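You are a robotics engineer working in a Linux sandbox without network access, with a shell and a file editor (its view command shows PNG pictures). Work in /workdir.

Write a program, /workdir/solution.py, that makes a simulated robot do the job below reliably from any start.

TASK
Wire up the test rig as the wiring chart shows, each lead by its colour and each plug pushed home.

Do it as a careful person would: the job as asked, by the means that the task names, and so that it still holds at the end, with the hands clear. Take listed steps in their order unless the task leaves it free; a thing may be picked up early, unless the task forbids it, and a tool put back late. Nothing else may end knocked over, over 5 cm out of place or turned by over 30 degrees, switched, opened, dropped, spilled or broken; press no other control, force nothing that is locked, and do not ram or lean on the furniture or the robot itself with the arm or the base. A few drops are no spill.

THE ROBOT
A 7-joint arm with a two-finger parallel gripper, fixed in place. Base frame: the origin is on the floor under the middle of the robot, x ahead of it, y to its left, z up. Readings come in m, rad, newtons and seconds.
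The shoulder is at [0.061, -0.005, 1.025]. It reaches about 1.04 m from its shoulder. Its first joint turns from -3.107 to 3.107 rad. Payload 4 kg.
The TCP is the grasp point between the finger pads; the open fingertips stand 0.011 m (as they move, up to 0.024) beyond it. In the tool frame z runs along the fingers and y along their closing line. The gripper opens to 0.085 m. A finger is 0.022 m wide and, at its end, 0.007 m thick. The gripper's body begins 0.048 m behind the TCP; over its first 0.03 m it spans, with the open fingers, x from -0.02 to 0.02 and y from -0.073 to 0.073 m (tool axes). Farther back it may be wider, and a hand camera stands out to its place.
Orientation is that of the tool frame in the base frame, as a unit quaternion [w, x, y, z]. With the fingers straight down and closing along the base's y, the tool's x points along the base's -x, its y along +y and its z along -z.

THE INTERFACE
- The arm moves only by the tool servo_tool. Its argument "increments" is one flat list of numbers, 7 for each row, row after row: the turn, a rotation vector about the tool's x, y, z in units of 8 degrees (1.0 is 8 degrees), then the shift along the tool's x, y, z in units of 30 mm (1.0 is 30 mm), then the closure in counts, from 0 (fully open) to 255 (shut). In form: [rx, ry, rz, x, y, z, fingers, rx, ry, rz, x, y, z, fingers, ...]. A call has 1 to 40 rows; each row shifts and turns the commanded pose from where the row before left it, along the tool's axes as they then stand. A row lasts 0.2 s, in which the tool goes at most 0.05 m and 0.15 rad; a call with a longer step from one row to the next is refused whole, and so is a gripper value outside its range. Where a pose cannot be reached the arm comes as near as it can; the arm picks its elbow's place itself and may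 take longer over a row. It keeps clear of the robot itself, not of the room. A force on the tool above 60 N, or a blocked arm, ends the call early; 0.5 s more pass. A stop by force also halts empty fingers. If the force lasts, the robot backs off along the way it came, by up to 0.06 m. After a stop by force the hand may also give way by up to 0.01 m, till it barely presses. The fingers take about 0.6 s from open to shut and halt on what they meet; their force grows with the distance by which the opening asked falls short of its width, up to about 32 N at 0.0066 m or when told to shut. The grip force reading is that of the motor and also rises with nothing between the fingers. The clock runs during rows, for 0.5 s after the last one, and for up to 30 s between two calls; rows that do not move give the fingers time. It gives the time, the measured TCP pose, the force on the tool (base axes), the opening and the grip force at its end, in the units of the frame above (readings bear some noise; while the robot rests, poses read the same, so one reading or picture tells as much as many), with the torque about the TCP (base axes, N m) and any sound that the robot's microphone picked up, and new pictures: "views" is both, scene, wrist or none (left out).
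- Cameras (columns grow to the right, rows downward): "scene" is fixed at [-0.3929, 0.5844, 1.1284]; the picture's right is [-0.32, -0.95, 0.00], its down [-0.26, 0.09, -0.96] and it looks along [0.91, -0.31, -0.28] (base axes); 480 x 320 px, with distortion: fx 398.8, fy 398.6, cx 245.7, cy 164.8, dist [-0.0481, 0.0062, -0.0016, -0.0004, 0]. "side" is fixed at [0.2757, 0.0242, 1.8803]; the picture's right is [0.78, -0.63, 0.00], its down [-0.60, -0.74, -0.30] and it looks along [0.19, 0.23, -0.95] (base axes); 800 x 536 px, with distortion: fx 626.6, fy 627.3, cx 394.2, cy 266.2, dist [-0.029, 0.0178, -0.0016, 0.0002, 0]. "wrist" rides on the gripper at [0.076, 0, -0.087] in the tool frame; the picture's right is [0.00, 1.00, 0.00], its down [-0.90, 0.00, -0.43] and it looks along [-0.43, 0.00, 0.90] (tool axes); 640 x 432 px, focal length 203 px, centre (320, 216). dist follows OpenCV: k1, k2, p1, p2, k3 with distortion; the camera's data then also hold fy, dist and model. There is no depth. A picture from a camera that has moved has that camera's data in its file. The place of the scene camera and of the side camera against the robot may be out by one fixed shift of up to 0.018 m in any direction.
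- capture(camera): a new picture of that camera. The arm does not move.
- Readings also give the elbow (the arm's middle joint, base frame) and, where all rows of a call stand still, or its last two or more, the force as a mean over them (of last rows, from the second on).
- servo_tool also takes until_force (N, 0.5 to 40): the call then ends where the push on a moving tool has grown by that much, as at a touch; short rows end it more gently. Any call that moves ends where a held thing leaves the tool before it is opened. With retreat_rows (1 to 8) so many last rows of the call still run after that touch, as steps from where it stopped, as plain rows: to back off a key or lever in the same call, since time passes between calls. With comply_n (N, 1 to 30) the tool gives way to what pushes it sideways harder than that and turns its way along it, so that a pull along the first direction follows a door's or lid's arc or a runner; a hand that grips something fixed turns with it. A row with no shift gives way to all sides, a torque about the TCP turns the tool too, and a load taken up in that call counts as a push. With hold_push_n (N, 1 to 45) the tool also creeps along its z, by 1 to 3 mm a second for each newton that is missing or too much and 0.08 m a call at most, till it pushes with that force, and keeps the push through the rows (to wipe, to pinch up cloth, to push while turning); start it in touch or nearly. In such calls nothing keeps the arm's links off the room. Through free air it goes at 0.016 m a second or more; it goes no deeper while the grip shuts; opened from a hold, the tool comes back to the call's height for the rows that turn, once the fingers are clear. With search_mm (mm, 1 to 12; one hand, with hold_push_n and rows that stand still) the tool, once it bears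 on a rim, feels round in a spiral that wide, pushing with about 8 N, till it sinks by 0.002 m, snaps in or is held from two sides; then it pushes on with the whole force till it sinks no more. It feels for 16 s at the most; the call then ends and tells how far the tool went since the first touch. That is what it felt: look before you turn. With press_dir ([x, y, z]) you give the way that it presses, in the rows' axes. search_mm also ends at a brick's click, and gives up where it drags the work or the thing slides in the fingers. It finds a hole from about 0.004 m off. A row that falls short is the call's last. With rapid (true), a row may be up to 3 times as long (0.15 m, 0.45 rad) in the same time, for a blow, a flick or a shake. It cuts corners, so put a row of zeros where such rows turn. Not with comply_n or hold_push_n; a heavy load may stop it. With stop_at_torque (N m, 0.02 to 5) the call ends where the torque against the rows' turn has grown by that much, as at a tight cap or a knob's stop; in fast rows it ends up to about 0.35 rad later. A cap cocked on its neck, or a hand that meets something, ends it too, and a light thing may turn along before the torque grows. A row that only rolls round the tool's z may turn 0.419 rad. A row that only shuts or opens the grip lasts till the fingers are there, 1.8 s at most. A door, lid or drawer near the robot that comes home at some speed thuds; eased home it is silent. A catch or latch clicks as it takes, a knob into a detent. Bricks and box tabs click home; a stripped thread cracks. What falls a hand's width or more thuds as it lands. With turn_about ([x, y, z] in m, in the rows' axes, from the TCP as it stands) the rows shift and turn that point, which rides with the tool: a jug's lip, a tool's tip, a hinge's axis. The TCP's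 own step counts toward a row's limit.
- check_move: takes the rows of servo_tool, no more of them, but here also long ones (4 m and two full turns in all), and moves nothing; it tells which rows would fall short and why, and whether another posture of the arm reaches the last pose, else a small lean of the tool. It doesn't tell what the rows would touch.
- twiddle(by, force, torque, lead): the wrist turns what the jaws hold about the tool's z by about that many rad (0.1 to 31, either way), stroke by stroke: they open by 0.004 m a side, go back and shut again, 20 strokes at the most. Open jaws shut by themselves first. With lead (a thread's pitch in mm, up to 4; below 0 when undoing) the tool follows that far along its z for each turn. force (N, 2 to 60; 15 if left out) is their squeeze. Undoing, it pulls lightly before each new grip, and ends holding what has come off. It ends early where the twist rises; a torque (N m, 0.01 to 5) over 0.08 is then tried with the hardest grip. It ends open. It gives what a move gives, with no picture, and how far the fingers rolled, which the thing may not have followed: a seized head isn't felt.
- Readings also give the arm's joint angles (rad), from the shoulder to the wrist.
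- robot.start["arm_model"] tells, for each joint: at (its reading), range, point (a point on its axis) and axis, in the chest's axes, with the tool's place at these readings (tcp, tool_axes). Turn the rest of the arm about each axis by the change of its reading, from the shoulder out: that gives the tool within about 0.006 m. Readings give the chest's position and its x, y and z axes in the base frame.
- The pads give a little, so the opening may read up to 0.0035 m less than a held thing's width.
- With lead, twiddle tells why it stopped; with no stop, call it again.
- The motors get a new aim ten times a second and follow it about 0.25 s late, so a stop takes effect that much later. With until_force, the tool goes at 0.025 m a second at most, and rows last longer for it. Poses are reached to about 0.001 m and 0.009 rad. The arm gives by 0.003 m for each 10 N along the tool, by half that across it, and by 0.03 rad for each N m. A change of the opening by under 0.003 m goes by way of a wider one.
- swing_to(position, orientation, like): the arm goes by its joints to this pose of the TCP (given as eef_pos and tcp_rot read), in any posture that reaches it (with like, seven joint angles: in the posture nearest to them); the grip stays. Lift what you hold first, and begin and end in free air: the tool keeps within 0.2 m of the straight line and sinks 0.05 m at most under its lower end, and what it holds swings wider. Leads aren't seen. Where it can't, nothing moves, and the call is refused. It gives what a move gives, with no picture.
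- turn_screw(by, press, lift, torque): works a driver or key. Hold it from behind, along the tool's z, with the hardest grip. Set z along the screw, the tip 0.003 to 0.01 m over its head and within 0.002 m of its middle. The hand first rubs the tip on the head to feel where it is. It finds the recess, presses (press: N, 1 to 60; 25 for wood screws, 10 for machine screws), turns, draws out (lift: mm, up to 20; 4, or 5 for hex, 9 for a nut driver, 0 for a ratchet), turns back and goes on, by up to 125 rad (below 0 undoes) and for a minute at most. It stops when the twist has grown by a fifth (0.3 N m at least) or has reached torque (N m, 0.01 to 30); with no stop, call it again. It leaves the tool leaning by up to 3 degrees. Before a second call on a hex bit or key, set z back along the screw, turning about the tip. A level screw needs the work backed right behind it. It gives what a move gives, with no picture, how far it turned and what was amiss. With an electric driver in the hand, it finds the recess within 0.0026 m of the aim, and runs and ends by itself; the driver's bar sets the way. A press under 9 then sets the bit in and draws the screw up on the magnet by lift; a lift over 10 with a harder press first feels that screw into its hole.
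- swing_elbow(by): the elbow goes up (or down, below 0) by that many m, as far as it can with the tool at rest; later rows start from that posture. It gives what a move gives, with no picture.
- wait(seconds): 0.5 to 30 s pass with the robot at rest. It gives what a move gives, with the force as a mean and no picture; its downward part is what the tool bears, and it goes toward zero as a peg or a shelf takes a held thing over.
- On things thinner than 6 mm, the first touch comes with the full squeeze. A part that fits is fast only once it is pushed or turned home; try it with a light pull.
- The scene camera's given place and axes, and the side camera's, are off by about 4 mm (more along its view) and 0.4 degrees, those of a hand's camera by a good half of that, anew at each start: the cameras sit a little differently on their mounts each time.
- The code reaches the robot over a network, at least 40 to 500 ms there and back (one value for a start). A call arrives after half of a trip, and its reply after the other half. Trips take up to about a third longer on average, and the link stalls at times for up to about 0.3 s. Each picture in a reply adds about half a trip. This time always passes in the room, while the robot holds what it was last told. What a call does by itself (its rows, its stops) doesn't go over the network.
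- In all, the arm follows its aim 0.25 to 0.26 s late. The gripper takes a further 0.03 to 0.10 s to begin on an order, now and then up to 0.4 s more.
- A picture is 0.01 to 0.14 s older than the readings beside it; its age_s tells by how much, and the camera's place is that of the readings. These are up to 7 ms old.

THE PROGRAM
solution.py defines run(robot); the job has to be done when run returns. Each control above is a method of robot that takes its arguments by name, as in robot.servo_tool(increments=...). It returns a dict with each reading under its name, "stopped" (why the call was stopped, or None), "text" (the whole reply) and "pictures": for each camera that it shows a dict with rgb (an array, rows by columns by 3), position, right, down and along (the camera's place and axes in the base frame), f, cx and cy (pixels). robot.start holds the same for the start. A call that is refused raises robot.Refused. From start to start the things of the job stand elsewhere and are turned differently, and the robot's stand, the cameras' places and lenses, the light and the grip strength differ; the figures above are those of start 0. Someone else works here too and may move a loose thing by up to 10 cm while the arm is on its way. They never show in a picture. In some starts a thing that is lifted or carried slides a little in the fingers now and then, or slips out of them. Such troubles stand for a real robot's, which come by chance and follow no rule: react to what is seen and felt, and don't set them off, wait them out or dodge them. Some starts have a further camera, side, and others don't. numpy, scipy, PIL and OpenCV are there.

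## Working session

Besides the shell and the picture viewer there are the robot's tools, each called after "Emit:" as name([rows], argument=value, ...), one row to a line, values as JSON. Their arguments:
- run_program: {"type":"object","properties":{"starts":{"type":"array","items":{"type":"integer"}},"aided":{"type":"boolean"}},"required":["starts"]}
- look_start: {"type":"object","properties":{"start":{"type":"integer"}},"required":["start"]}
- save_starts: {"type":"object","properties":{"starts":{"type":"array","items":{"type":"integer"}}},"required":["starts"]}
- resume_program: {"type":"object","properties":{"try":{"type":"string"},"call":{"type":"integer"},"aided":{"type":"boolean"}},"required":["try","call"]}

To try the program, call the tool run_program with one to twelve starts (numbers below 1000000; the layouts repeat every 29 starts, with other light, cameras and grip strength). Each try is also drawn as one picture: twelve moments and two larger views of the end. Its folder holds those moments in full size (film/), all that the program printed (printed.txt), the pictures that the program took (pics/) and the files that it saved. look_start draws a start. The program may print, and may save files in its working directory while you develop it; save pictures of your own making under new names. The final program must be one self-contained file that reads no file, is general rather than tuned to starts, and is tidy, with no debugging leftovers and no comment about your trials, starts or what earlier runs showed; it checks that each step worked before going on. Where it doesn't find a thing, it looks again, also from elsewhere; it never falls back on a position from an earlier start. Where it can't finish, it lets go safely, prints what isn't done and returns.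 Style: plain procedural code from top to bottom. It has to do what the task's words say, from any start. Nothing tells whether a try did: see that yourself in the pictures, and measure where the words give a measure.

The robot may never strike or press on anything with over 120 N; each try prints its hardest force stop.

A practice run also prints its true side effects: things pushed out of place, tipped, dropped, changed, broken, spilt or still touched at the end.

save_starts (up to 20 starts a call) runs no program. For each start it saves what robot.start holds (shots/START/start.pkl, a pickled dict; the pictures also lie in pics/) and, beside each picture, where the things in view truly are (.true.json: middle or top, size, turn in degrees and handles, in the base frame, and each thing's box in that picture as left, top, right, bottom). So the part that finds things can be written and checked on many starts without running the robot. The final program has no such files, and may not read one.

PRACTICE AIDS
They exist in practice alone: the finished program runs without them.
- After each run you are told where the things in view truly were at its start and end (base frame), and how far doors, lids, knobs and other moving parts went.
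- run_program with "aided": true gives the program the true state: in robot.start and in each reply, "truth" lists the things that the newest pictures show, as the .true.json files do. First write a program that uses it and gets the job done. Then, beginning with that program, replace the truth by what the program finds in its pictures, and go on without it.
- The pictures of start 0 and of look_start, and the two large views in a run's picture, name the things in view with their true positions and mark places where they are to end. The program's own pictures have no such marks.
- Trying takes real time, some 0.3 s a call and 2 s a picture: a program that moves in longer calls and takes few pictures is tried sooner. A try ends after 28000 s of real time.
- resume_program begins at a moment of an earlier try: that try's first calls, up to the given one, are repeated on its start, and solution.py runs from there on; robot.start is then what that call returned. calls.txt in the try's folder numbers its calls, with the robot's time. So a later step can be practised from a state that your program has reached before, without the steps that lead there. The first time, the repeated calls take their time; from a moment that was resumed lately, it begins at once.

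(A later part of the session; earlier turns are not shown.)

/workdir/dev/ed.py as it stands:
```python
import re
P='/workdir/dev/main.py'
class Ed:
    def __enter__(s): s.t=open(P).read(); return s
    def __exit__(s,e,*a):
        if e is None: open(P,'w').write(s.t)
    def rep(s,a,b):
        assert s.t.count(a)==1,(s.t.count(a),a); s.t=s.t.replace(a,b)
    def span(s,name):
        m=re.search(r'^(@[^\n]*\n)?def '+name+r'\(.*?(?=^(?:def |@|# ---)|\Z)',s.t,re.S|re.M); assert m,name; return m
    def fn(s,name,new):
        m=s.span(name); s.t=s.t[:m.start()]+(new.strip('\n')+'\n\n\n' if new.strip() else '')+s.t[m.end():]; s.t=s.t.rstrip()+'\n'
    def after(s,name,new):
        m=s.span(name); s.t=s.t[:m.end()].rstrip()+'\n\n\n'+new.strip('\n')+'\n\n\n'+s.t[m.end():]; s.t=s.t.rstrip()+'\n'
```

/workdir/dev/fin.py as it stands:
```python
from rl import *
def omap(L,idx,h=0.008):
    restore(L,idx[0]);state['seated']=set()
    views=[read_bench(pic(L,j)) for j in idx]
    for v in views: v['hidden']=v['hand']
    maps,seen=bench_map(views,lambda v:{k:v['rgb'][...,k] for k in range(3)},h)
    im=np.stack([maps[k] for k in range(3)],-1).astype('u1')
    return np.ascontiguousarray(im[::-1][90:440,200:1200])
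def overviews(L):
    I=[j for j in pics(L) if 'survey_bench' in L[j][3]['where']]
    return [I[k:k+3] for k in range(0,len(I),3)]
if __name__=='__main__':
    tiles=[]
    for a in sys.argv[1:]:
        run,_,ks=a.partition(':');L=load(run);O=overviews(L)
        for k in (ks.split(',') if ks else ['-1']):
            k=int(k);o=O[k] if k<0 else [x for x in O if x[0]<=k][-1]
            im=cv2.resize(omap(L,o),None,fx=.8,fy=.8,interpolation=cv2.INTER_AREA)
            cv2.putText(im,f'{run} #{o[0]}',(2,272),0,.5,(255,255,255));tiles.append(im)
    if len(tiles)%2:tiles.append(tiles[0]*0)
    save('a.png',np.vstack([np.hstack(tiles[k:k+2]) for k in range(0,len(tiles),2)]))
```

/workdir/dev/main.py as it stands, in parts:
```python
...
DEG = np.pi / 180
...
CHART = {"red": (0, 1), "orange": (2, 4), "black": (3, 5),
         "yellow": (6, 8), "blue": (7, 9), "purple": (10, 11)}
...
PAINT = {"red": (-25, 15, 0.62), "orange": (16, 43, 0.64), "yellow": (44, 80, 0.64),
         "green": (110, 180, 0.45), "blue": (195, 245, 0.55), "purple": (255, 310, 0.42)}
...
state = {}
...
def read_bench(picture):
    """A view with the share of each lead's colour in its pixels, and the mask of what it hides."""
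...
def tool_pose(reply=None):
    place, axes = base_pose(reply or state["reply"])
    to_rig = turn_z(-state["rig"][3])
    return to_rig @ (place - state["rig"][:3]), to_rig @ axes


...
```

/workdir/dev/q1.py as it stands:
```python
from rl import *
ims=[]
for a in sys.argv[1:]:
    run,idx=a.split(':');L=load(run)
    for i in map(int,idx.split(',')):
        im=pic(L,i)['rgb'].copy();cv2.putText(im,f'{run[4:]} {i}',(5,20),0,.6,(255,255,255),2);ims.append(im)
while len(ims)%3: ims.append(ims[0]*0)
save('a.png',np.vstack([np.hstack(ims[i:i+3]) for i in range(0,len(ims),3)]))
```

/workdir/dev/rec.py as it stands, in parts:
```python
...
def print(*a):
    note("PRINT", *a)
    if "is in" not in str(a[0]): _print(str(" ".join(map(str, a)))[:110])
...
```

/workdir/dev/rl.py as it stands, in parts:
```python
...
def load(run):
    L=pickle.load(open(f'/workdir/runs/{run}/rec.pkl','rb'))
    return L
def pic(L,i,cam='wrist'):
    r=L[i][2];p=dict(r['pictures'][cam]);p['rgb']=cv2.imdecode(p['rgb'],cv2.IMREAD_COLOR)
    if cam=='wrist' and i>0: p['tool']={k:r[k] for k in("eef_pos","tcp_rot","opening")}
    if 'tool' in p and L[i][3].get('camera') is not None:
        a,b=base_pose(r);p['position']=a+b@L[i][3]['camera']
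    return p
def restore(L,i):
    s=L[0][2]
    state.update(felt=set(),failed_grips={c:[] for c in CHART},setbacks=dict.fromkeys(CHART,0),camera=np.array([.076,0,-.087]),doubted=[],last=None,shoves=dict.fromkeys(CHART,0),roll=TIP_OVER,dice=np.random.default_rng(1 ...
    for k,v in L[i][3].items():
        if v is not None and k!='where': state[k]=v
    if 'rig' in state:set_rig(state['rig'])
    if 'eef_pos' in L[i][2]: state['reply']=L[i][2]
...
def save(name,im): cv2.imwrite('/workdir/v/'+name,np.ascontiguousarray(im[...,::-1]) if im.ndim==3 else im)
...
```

View /workdir/v/a.png

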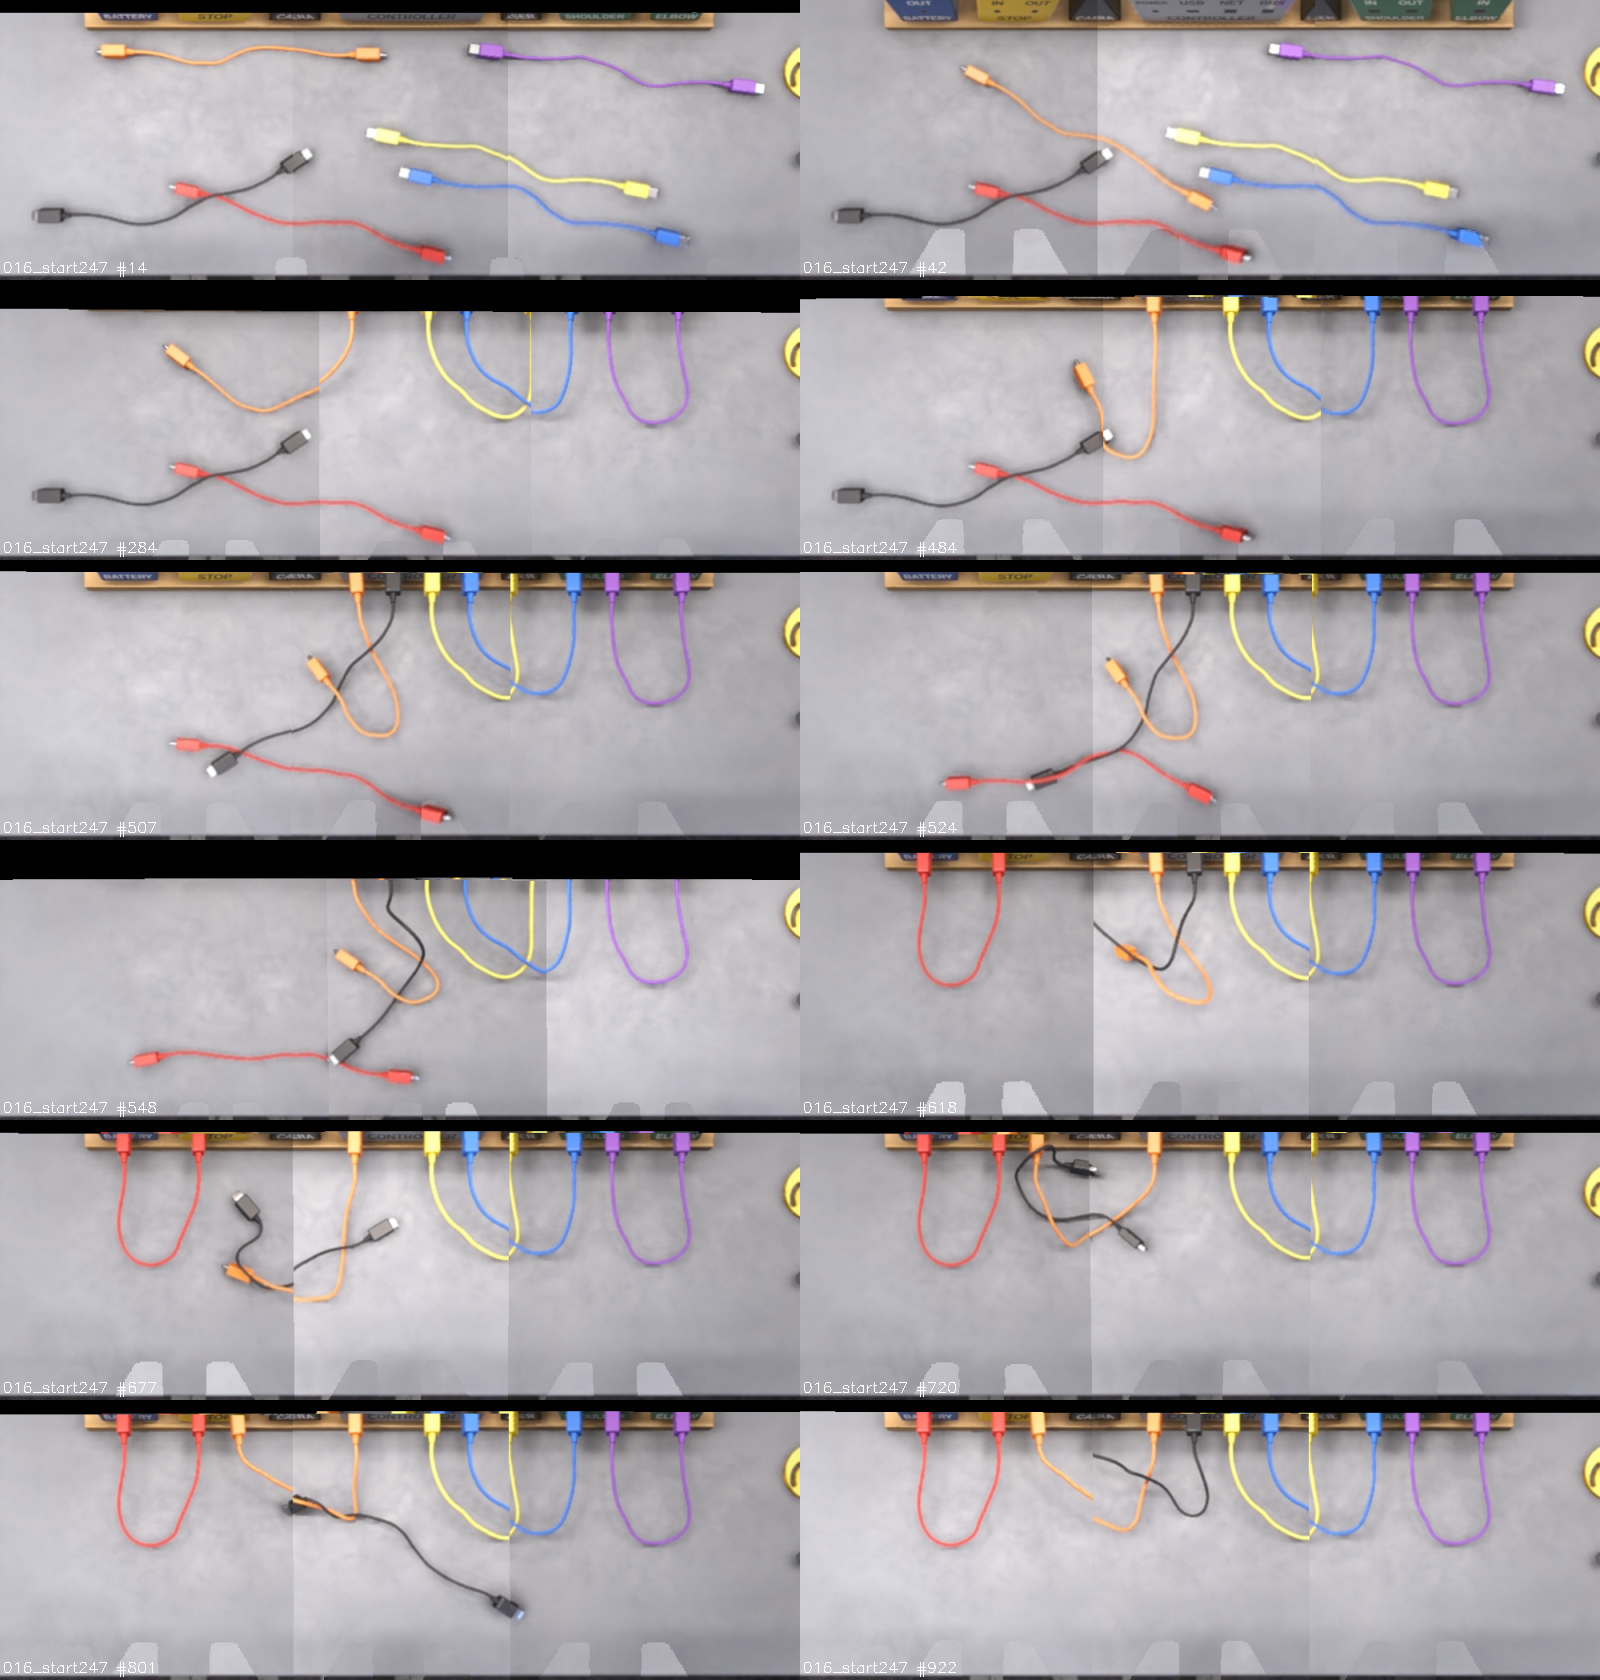

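```bash
cd /workdir/dev; python3 q1.py 016_start235:231,233,234,253,254,290; python3 - <<'E'
from rl import *
L=load('016_start235')
for i in list(range(264,271))+list(range(284,296)):
    restore(L,i);r=L[i][2];print(i,L[i][3]['where'][1:3],tool_pose()[0],round(state['yaw']/DEG),np.round(r['joint angles'],2),len(L[i][1].get('increments',[]))//7)
E
```

```text
264 ['mend_seats', 'check_seats'] [ 0.296 -0.097  0.092] 0 [-1.56  1.57 -1.84  1.64 -1.56 -1.49  3.05] 5
265 ['find_leads', 'survey_bench'] [ 0.299 -0.108  0.099] 0 [-1.57  1.57 -1.88  1.64 -1.56 -1.54  3.05] 7
266 ['find_leads', 'survey_bench'] [ 0.049 -0.233  0.219] 0 [-1.5   1.14 -2.12  2.14 -2.14 -1.65  2.33] 10
267 ['find_leads', 'survey_bench'] [-0.222 -0.231  0.219] 0 [-0.73  0.64 -1.82  2.17 -2.33 -1.21  1.69] 9Traceback (most recent call last):
  File "<stdin>", line 4, in <module>
KeyError: 'joint angles'
```

View /workdir/v/a.png

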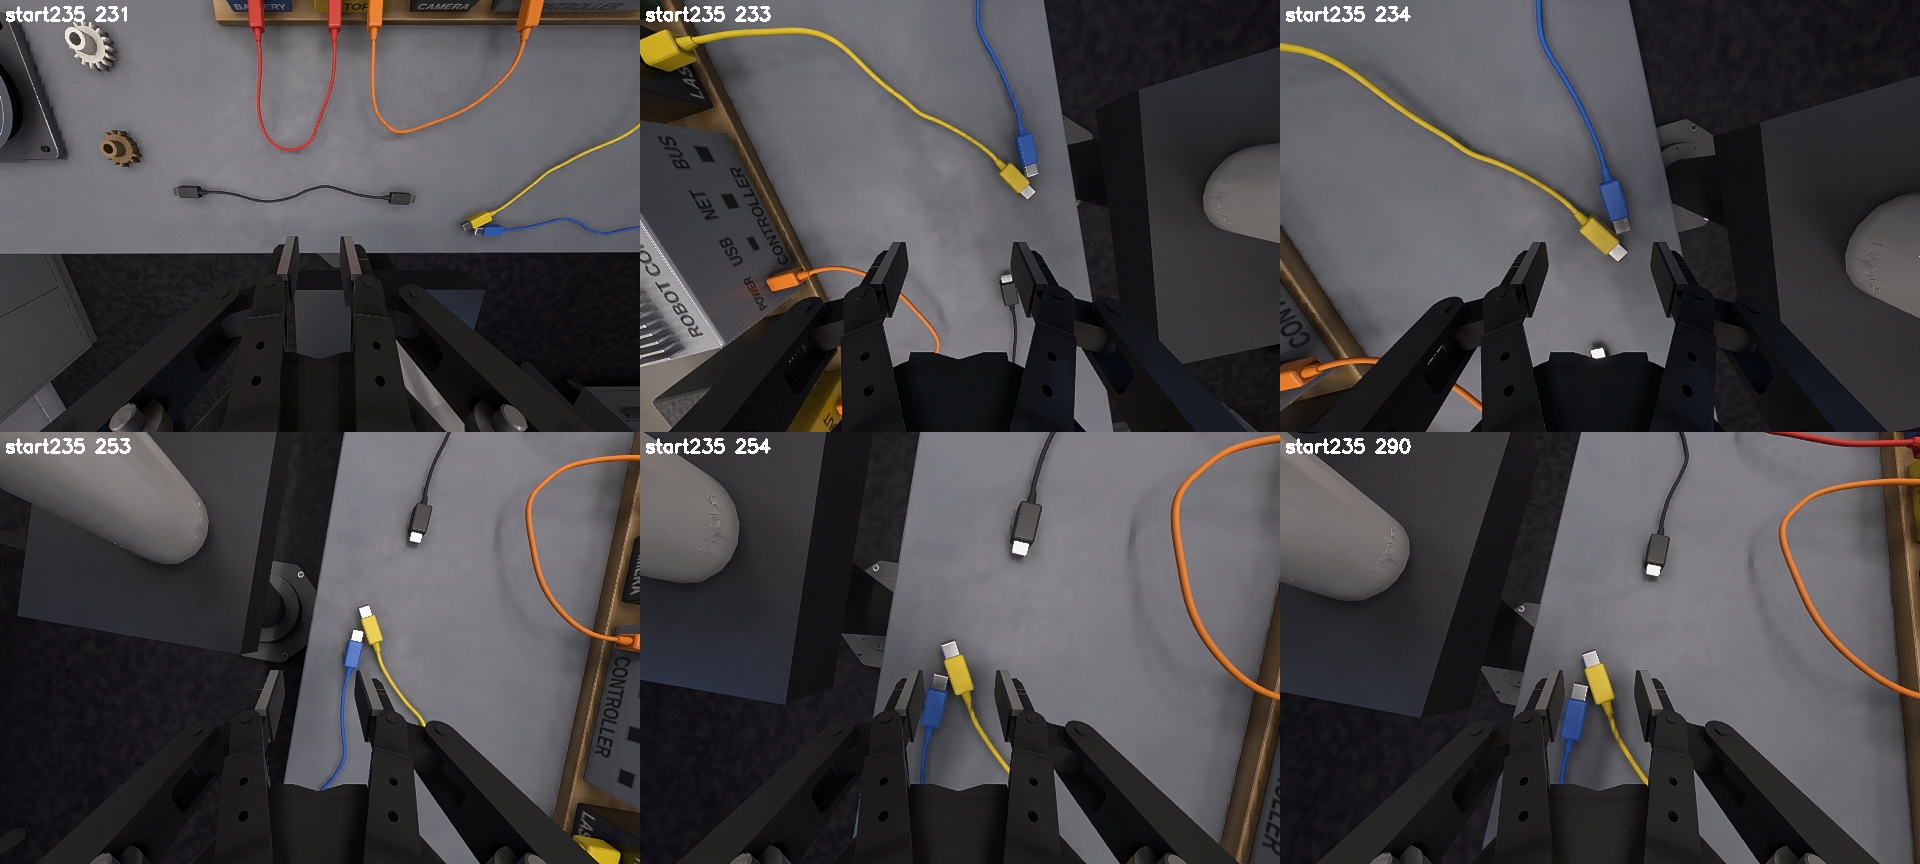

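```bash
cd /workdir/dev; python3 - <<'E'
from rl import *
import glob,collections
L=load('016_start235')
for i in list(range(240,270))+list(range(278,296)):
    restore(L,i);r=L[i][2]
    if 'refused' in r: print(i,L[i][0],r['refused'][:300],L[i][1]);continue
    print(i,L[i][0][:5],L[i][3]['where'][1:3],tool_pose()[0],round(state['yaw']/DEG),np.round(r['joint angles'],2))
for run in sorted(glob.glob('/workdir/runs/01[56]_*')):
    run=run.split('/')[-1];L=load(run)
    q=np.array([l[2]['joint angles'] for l in L[2:] if 'joint angles' in l[2]])
    print(run,'swings',sum(l[0]=='swing_to' for l in L),'refused',sum('refused' in l[2] for l in L),'oor',collections.Counter(l[3]['where'][min(2,len(l[3]['where'])-1)] for l in L[1:] if 'out of reach' in l[2].get('text','')).most_common(),'q3max',np.abs(q[:,2]).max().round(2))
E
```

```text
240 servo ['let_go', 'set_grip'] [-0.027 -0.254  0.027] -105 [ 0.21  0.57  0.32  2.48  0.32  0.17 -2.1 ]
241 servo ['let_go', 'move'] [-0.028 -0.253  0.171] -105 [ 0.23  0.1   0.28  2.29  0.27  0.81 -1.98]
242 servo ['mend_seats', 'check_seats'] [-0.319 -0.095  0.091] -105 [ 0.54  0.52 -0.13  2.09  0.83  0.38 -1.4 ]
243 servo ['mend_seats', 'check_seats'] [-0.213 -0.096  0.093] 0 [ 0.3   0.44 -0.09  2.25  0.89  0.2  -1.22]
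244 servo ['mend_seats', 'check_seats'] [-0.106 -0.096  0.092] 0 [-0.11  0.42 -0.16  2.32  0.93  0.09 -0.93]
245 servo ['mend_seats', 'check_seats'] [-0.    -0.097  0.093] 0 [-0.74  0.49 -0.54  2.26  0.89  0.18 -0.55]
246 servo ['mend_seats', 'check_seats'] [ 0.107 -0.095  0.093] 0 [-1.18  0.66 -0.8   2.09  0.86  0.36 -0.22]
247 servo ['mend_seats', 'check_seats'] [ 0.213 -0.098  0.092] 0 [-1.42  0.83 -0.94  1.87  0.81  0.56  0.09]
248 servo ['mend_seats', 'check_seats'] [ 0.32  -0.097  0.092] 0 [-1.5   0.99 -1.    1.56  0.78  0.78  0.35]
249 servo ['find_leads', 'survey_bench'] [ 0.313 -0.193  0.242] 0 [-1.61  0.73 -1.12  1.42  0.6   1.26  0.49]
250 servo ['find_leads', 'survey_bench'] [ 0.046 -0.194  0.242] 0 [-1.68  0.32 -1.42  2.01  0.34  0.97  0.12]
251 servo ['find_leads', 'survey_bench'] [-0.225 -0.193  0.241] 0 [-1.55 -0.18 -1.77  2.04 -0.18  0.94 -0.14]
252 swing ['find_leads', 'survey_bench'] [-0.225 -0.193  0.241] 0 [ 0.15  0.05 -0.3   2.05  0.09  0.92 -0.51]
253 servo ['work_on', 'look_closely'] [ 0.034 -0.301  0.117] 0 [-0.64  0.43  0.32  2.17 -0.38  0.98  2.98]
254 servo ['work_on', 'look_closely'] [-0.014 -0.252  0.058] 100 [-0.62  0.58  0.08  2.22 -0.48  0.73  2.86]
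255 servo ['work_on', 'take_hold'] [-0.011 -0.249  0.058] 100 [-0.81  0.74 -0.14  2.01 -0.27  0.96  2.8 ]
256 servo ['work_on', 'take_hold'] [-0.012 -0.25   0.036] 109 [-0.86  0.8  -0.2   2.02 -0.23  0.89  2.76]
257 servo ['let_go', 'move'] [-0.011 -0.25   0.17 ] 109 [-0.89  0.5  -0.24  1.94 -0.23  1.26  2.68]
258 servo ['mend_seats', 'check_seats'] [-0.32  -0.098  0.094] 109 [ 0.1   0.64 -0.76  2.09 -1.87 -0.68  1.36]
259 servo ['mend_seats', 'check_seats'] [-0.213 -0.097  0.093] 0 [-0.18  0.56 -0.74  2.25 -1.76 -0.51  1.45]
260 servo ['mend_seats', 'check_seats'] [-0.107 -0.095  0.093] 0 [-0.51  0.52 -0.69  2.3  -1.75 -0.35  1.77]
261 servo ['mend_seats', 'check_seats'] [ 0.001 -0.098  0.093] 0 [-0.92  0.57 -0.79  2.25 -1.92 -0.32  2.28]
262 servo ['mend_seats', 'check_seats'] [ 0.107 -0.098  0.092] 0 [-1.29  0.74 -0.98  2.1  -2.06 -0.46  2.73]
263 servo ['mend_seats', 'check_seats'] [ 0.214 -0.097  0.093] 0 [-1.51  0.99 -1.2   1.86 -2.02 -0.76  2.99]
264 servo ['mend_seats', 'check_seats'] [ 0.296 -0.097  0.092] 0 [-1.56  1.57 -1.84  1.64 -1.56 -1.49  3.05]
265 servo ['find_leads', 'survey_bench'] [ 0.299 -0.108  0.099] 0 [-1.57  1.57 -1.88  1.64 -1.56 -1.54  3.05]
266 servo ['find_leads', 'survey_bench'] [ 0.049 -0.233  0.219] 0 [-1.5   1.14 -2.12  2.14 -2.14 -1.65  2.33]
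267 servo ['find_leads', 'survey_bench'] [-0.222 -0.231  0.219] 0 [-0.73  0.64 -1.82  2.17 -2.33 -1.21  1.69]
268 swing_to it found no way there; nothing moved {'position': [0.32339671961601935, 0.1209741395967462, 0.9597358320180427], 'orientation': [np.float64(-4.153277741391871e-06), np.float64(0.9975640484916555), np.float64(5.9394638851075455e-05), np.float64(0.06975647362048289)], 'like': [0.43054838039737164, 0.2, 0.0, 1.9, 0.0, 0.9, -0.4304293010482896]}
269 servo ['work_on', 'look_closely'] [-0.032 -0.282  0.174] 0 [-1.17  1.82 -2.72  2.29 -2.3  -2.05  3.07]
278 servo ['mend_seats', 'check_seats'] [-0.322 -0.098  0.093] 76 [-0.13  0.96 -1.27  2.08 -1.65 -1.14  1.24]
279 servo ['mend_seats', 'check_seats'] [-0.212 -0.097  0.092] 0 [-0.47  0.92 -1.32  2.24 -1.6  -1.05  1.37]
280 servo ['mend_seats', 'check_seats'] [-0.106 -0.097  0.093] 0 [-0.84  0.93 -1.37  2.3  -1.57 -0.96  1.65]
281 servo ['mend_seats', 'check_seats'] [-0.    -0.097  0.092] 0 [-1.18  0.98 -1.39  2.25 -1.61 -0.9   2.03]
282 servo ['mend_seats', 'check_seats'] [ 0.107 -0.096  0.093] 0 [-1.42  1.06 -1.4   2.09 -1.73 -0.91  2.48]
283 servo ['mend_seats', 'check_seats'] [ 0.214 -0.098  0.093] 0 [-1.56  1.16 -1.42  1.86 -1.84 -0.98  2.88]
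284 servo ['mend_seats', 'check_seats'] [ 0.297 -0.096  0.092] 0 [-1.56  1.57 -1.85  1.64 -1.56 -1.5   3.06]
285 servo ['find_leads', 'survey_bench'] [ 0.254 -0.196  0.224] 0 [-1.61  1.28 -1.99  1.63 -1.89 -1.81  3.  ]
286 servo ['find_leads', 'survey_bench'] [-0.016 -0.196  0.224] 0 [-1.31  1.   -2.02  2.12 -2.17 -1.52  2.19]
287 servo ['find_leads', 'survey_bench'] [-0.286 -0.195  0.223] 0 [-0.42  0.66 -1.62  2.   -2.3  -1.25  1.64]
288 swing ['find_leads', 'survey_bench'] [-0.286 -0.196  0.224] 0 [ 0.63  0.13  0.02  2.02  0.09  0.88 -0.67]
289 servo ['work_on', 'look_closely'] [ 0.036 -0.298  0.119] 0 [ 1.38 -1.07  1.81  2.06  0.54  1.25  1.85]
290 servo ['work_on', 'look_closely'] [-0.011 -0.252  0.057] 100 [ 1.6  -1.15  1.96  2.1   0.63  1.01  1.73]
291 servo ['work_on', 'take_hold'] [-0.01  -0.252  0.06 ] 100 [ 1.59 -1.12  1.96  2.12  0.63  0.99  1.7 ]
292 servo ['work_on', 'take_hold'] [-0.01  -0.252  0.036] 99 [ 1.61 -1.17  2.01  2.13  0.69  0.94  1.69]
293 servo ['work_on', 'take_hold'] [-0.01  -0.252  0.036] 99 [ 1.61 -1.17  2.01  2.13  0.69  0.94  1.69]
294 servo ['work_on', 'take_hold'] [-0.009 -0.253  0.037] 98 [ 1.6  -1.17  2.01  2.13  0.69  0.94  1.69]
295 servo ['work_on', 'plug_in'] [-0.01  -0.252  0.094] 98 [ 1.55 -1.08  1.87  2.11  0.57  1.06  1.69]
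015_start204 swings 12 refused 0 oor [('check_seats', 1)] q3max 2.18
015_start205 swings 5 refused 0 oor [] q3max 1.58
015_start207 swings 21 refused 0 oor [('lay_down', 1)] q3max 1.48
015_start208 swings 11 refused 0 oor [] q3max 1.59
015_start209 swings 17 refused 0 oor [] q3max 1.76
015_start210 swings 4 refused 0 oor [] q3max 1.15
015_start211 swings 9 refused 0 oor [] q3max 1.24
015_start213 swings 9 refused 0 oor [] q3max 1.72
015_start214 swings 9 refused 0 oor [] q3max 1.15
015_start215 swings 8 refused 0 oor [] q3max 1.13
015_start216 swings 11 refused 0 oor [('look_from', 2)] q3max 2.19
015_start226 swings 12 refused 0 oor [] q3max 1.36
016_start232 swings 8 refused 0 oor [] q3max 1.19
016_start235 swings 17 refused 1 oor [('take_hold', 5), ('check_seats', 2), ('look_closely', 2), ('survey_bench', 1)] q3max 2.94
016_start241 swings 13 refused 0 oor [] q3max 1.5
016_start246 swings 14 refused 0 oor [] q3max 2.02
016_start247 swings 17 refused 0 oor [] q3max 1.3
016_start248 swings 12 refused 0 oor [] q3max 1.96
016_start249 swings 19 refused 0 oor [] q3max 2.03
016_start250 swings 13 refused 0 oor [] q3max 2.6
016_start251 swings 9 refused 0 oor [('survey_bench', 1)] q3max 2.63
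016_start252 swings 9 refused 0 oor [] q3max 1.13
016_start253 swings 12 refused 0 oor [] q3max 1.89
016_start254 swings 11 refused 0 oor [('survey_bench', 1)] q3max 2.19
```

```bash
cd /workdir/dev; python3 - <<'E'
from ed import Ed
with Ed() as e:
    e.fn('paint_share','''
def saturation(colours):
    top = colours.max(-1)
    return (top - colours.min(-1)) / (top + 0.05)


def paint_share(colours, name):
    """For each pixel, the share from 0 to 1 that has this paint; grey is (1, 1, 1)."""
    low, high, full = PAINT[name]
    red, green, blue = np.moveaxis(colours, -1, 0)
    hue = np.arctan2(np.sqrt(3) * (green - blue), 2 * red - green - blue) / DEG
    off = np.abs((hue - (low + high) / 2 + 180) % 360 - 180) - (high - low) / 2
    return (np.clip(0.5 - off / 3, 0, 1) * np.clip((saturation(colours) / full - 0.15) / 0.7, 0, 1)).astype(np.float32)


def lead_shares(rgb, colours):
    """The shares of the leads' paints. Pixels washed out by glare take the paint of those around them."""
    shares = {name: paint_share(colours, name) for name in CHART if name in PAINT}
    tint = np.minimum(saturation(rgb), saturation(colours))
    washed = (rgb.max(-1) >= 250) & (tint < 0.55)
    trusted = [np.where(washed, share * 0.02, share) for share in shares.values()]
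    around = np.array([cv2.GaussianBlur(share, (0, 0), 1.5) + cv2.GaussianBlur(share, (0, 0), 5) for share in trusted])
    strength = np.clip((tint - 0.07) / 0.15, 0, 1) * (around.max(0) > 0.02)
    return {name: np.where(washed, strength * (around.argmax(0) == index), share).astype(np.float32)
            for index, (name, share) in enumerate(shares.items())}
''')
    e.rep('''    view["share"] = {name: paint_share(colours, name) for name in CHART if name in PAINT}
''','''    view["share"] = lead_shares(rgb, colours)
''')
E
cat > q3.py <<'E'
from rl import *
T=[]
PAL={'red':(255,0,0),'orange':(255,128,0),'yellow':(255,255,0),'blue':(0,90,255),'purple':(190,0,255)}
for a in sys.argv[1:]:
    run,idx=a.split(':');L=load(run)
    for i in map(int,idx.split(',')):
        restore(L,i);v=read_bench(pic(L,i));s=sum(v['share'][k][...,None]*np.array(c) for k,c in PAL.items())+v['share']['black'][...,None]*70*~v['hidden'][...,None]
        T.append(np.vstack([v['rgb'][:300],s[:300].clip(0,255).astype('u1')]))
while len(T)%3:T.append(T[0]*0)
save('a.png',np.vstack([np.hstack(T[k:k+3]) for k in range(0,len(T),3)]))
E
python3 q3.py 016_start247:43,45,346 016_start249:252,15,111; cat cache.py b3.py
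```

```text
"""cache the share maps of all surveys: /tmp/cache/run_idx.pkl"""
from fin import *
import glob,os
from multiprocessing import Pool
os.makedirs('/tmp/cache',exist_ok=True)
def job(run):
    L=load(run);O=overviews(L)
    for o in O[:26]:
        f=f'/tmp/cache/{run[:3]}_{run[9:]}_{o[0]:03d}.pkl'
        if os.path.exists(f) or len(o)<3: continue
        restore(L,o[-1]);views=[read_bench(pic(L,j)) for j in o]
        m,seen=bench_map(views,lambda v:{**v['share'],'value':v['value'],**{k:v['rgb'][...,k] for k in range(3)}},0.008)
        rgb=np.stack([m.pop(k) for k in range(3)],-1).astype('u1')
        pickle.dump({'maps':{k:cv2.imencode('.png',np.clip(v*(100 if k=='value' else 255),0,255).astype('u1'))[1] for k,v in m.items()},'rgb':cv2.imencode('.jpg',rgb)[1],'seated':state['seated'],'socket_x':state['socket_x']},open(f,'wb'))
def get(f):
    d=pickle.load(open(f,'rb'));state.update(seated=d['seated'],socket_x=d['socket_x'],doubted=[])
    m={k:cv2.imdecode(v,0).astype('f4')/(100 if k=='value' else 255) for k,v in d['maps'].items()}
    return m,cv2.imdecode(d['rgb'],1)
if __name__=='__main__':
    Pool(2).map(job,[p.split('/')[-1] for a in sys.argv[1:] for p in glob.glob(f'../runs/{a}_*')],1)
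from cache import *
def job(f):
    m,rgb=get(f);M.bench_map=lambda *a:(m,m['value']>0.02)
    leads=read_leads(None)
    return f,{c:{'n':len(l['plugs']),'need':2-len(anchors(c)),'under':l['under'],'courses':[course_of(p) for p in l['plugs']],'pts':l['points'],'merit':[p['merit'] for p in l['plugs']]} for c,l in leads.items()}
R=Pool(2).map(job,sorted(glob.glob('/tmp/cache/*.pkl')))
pickle.dump(R,open('/tmp/b3.pkl','wb'))
for f,l in R:
    miss=[c for c in l if l[c]['n']<l[c]['need']]
    if miss: print(f[11:-4],*miss,end='; ')Traceback (most recent call last):
  File "/workdir/dev/q3.py", line 7, in <module>
    restore(L,i);v=read_bench(pic(L,i));s=sum(v['share'][k][...,None]*np.array(c) for k,c in PAL.items())+v['share']['black'][...,None]*70*~v['hidden'][...,None]
                              ~~~^^^^^
  File "/workdir/dev/rl.py", line 9, in pic
    r=L[i][2];p=dict(r['pictures'][cam]);p['rgb']=cv2.imdecode(p['rgb'],cv2.IMREAD_COLOR)
                     ~~~~~~~~~~~~~^^^^^
KeyError: 'wrist'
```

```bash
cd /workdir/dev; python3 q3.py 016_start247:43,45,346 016_start249:252,15,107 && echo ok
```

```text
Traceback (most recent call last):
  File "/workdir/dev/q3.py", line 7, in <module>
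    restore(L,i);v=read_bench(pic(L,i));s=sum(v['share'][k][...,None]*np.array(c) for k,c in PAL.items())+v['share']['black'][...,None]*70*~v['hidden'][...,None]
                              ~~~^^^^^
  File "/workdir/dev/rl.py", line 9, in pic
    r=L[i][2];p=dict(r['pictures'][cam]);p['rgb']=cv2.imdecode(p['rgb'],cv2.IMREAD_COLOR)
                     ~~~~~~~~~~~~~^^^^^
KeyError: 'wrist'
```

```bash
cd /workdir/dev; sed -i 's/        restore(L,i);v=/        i=max(j for j in pics(L) if j<=i);restore(L,i);v=/' q3.py; python3 q3.py 016_start247:43,45,346 016_start249:252,15,109 && echo ok
```

```text
ok
```

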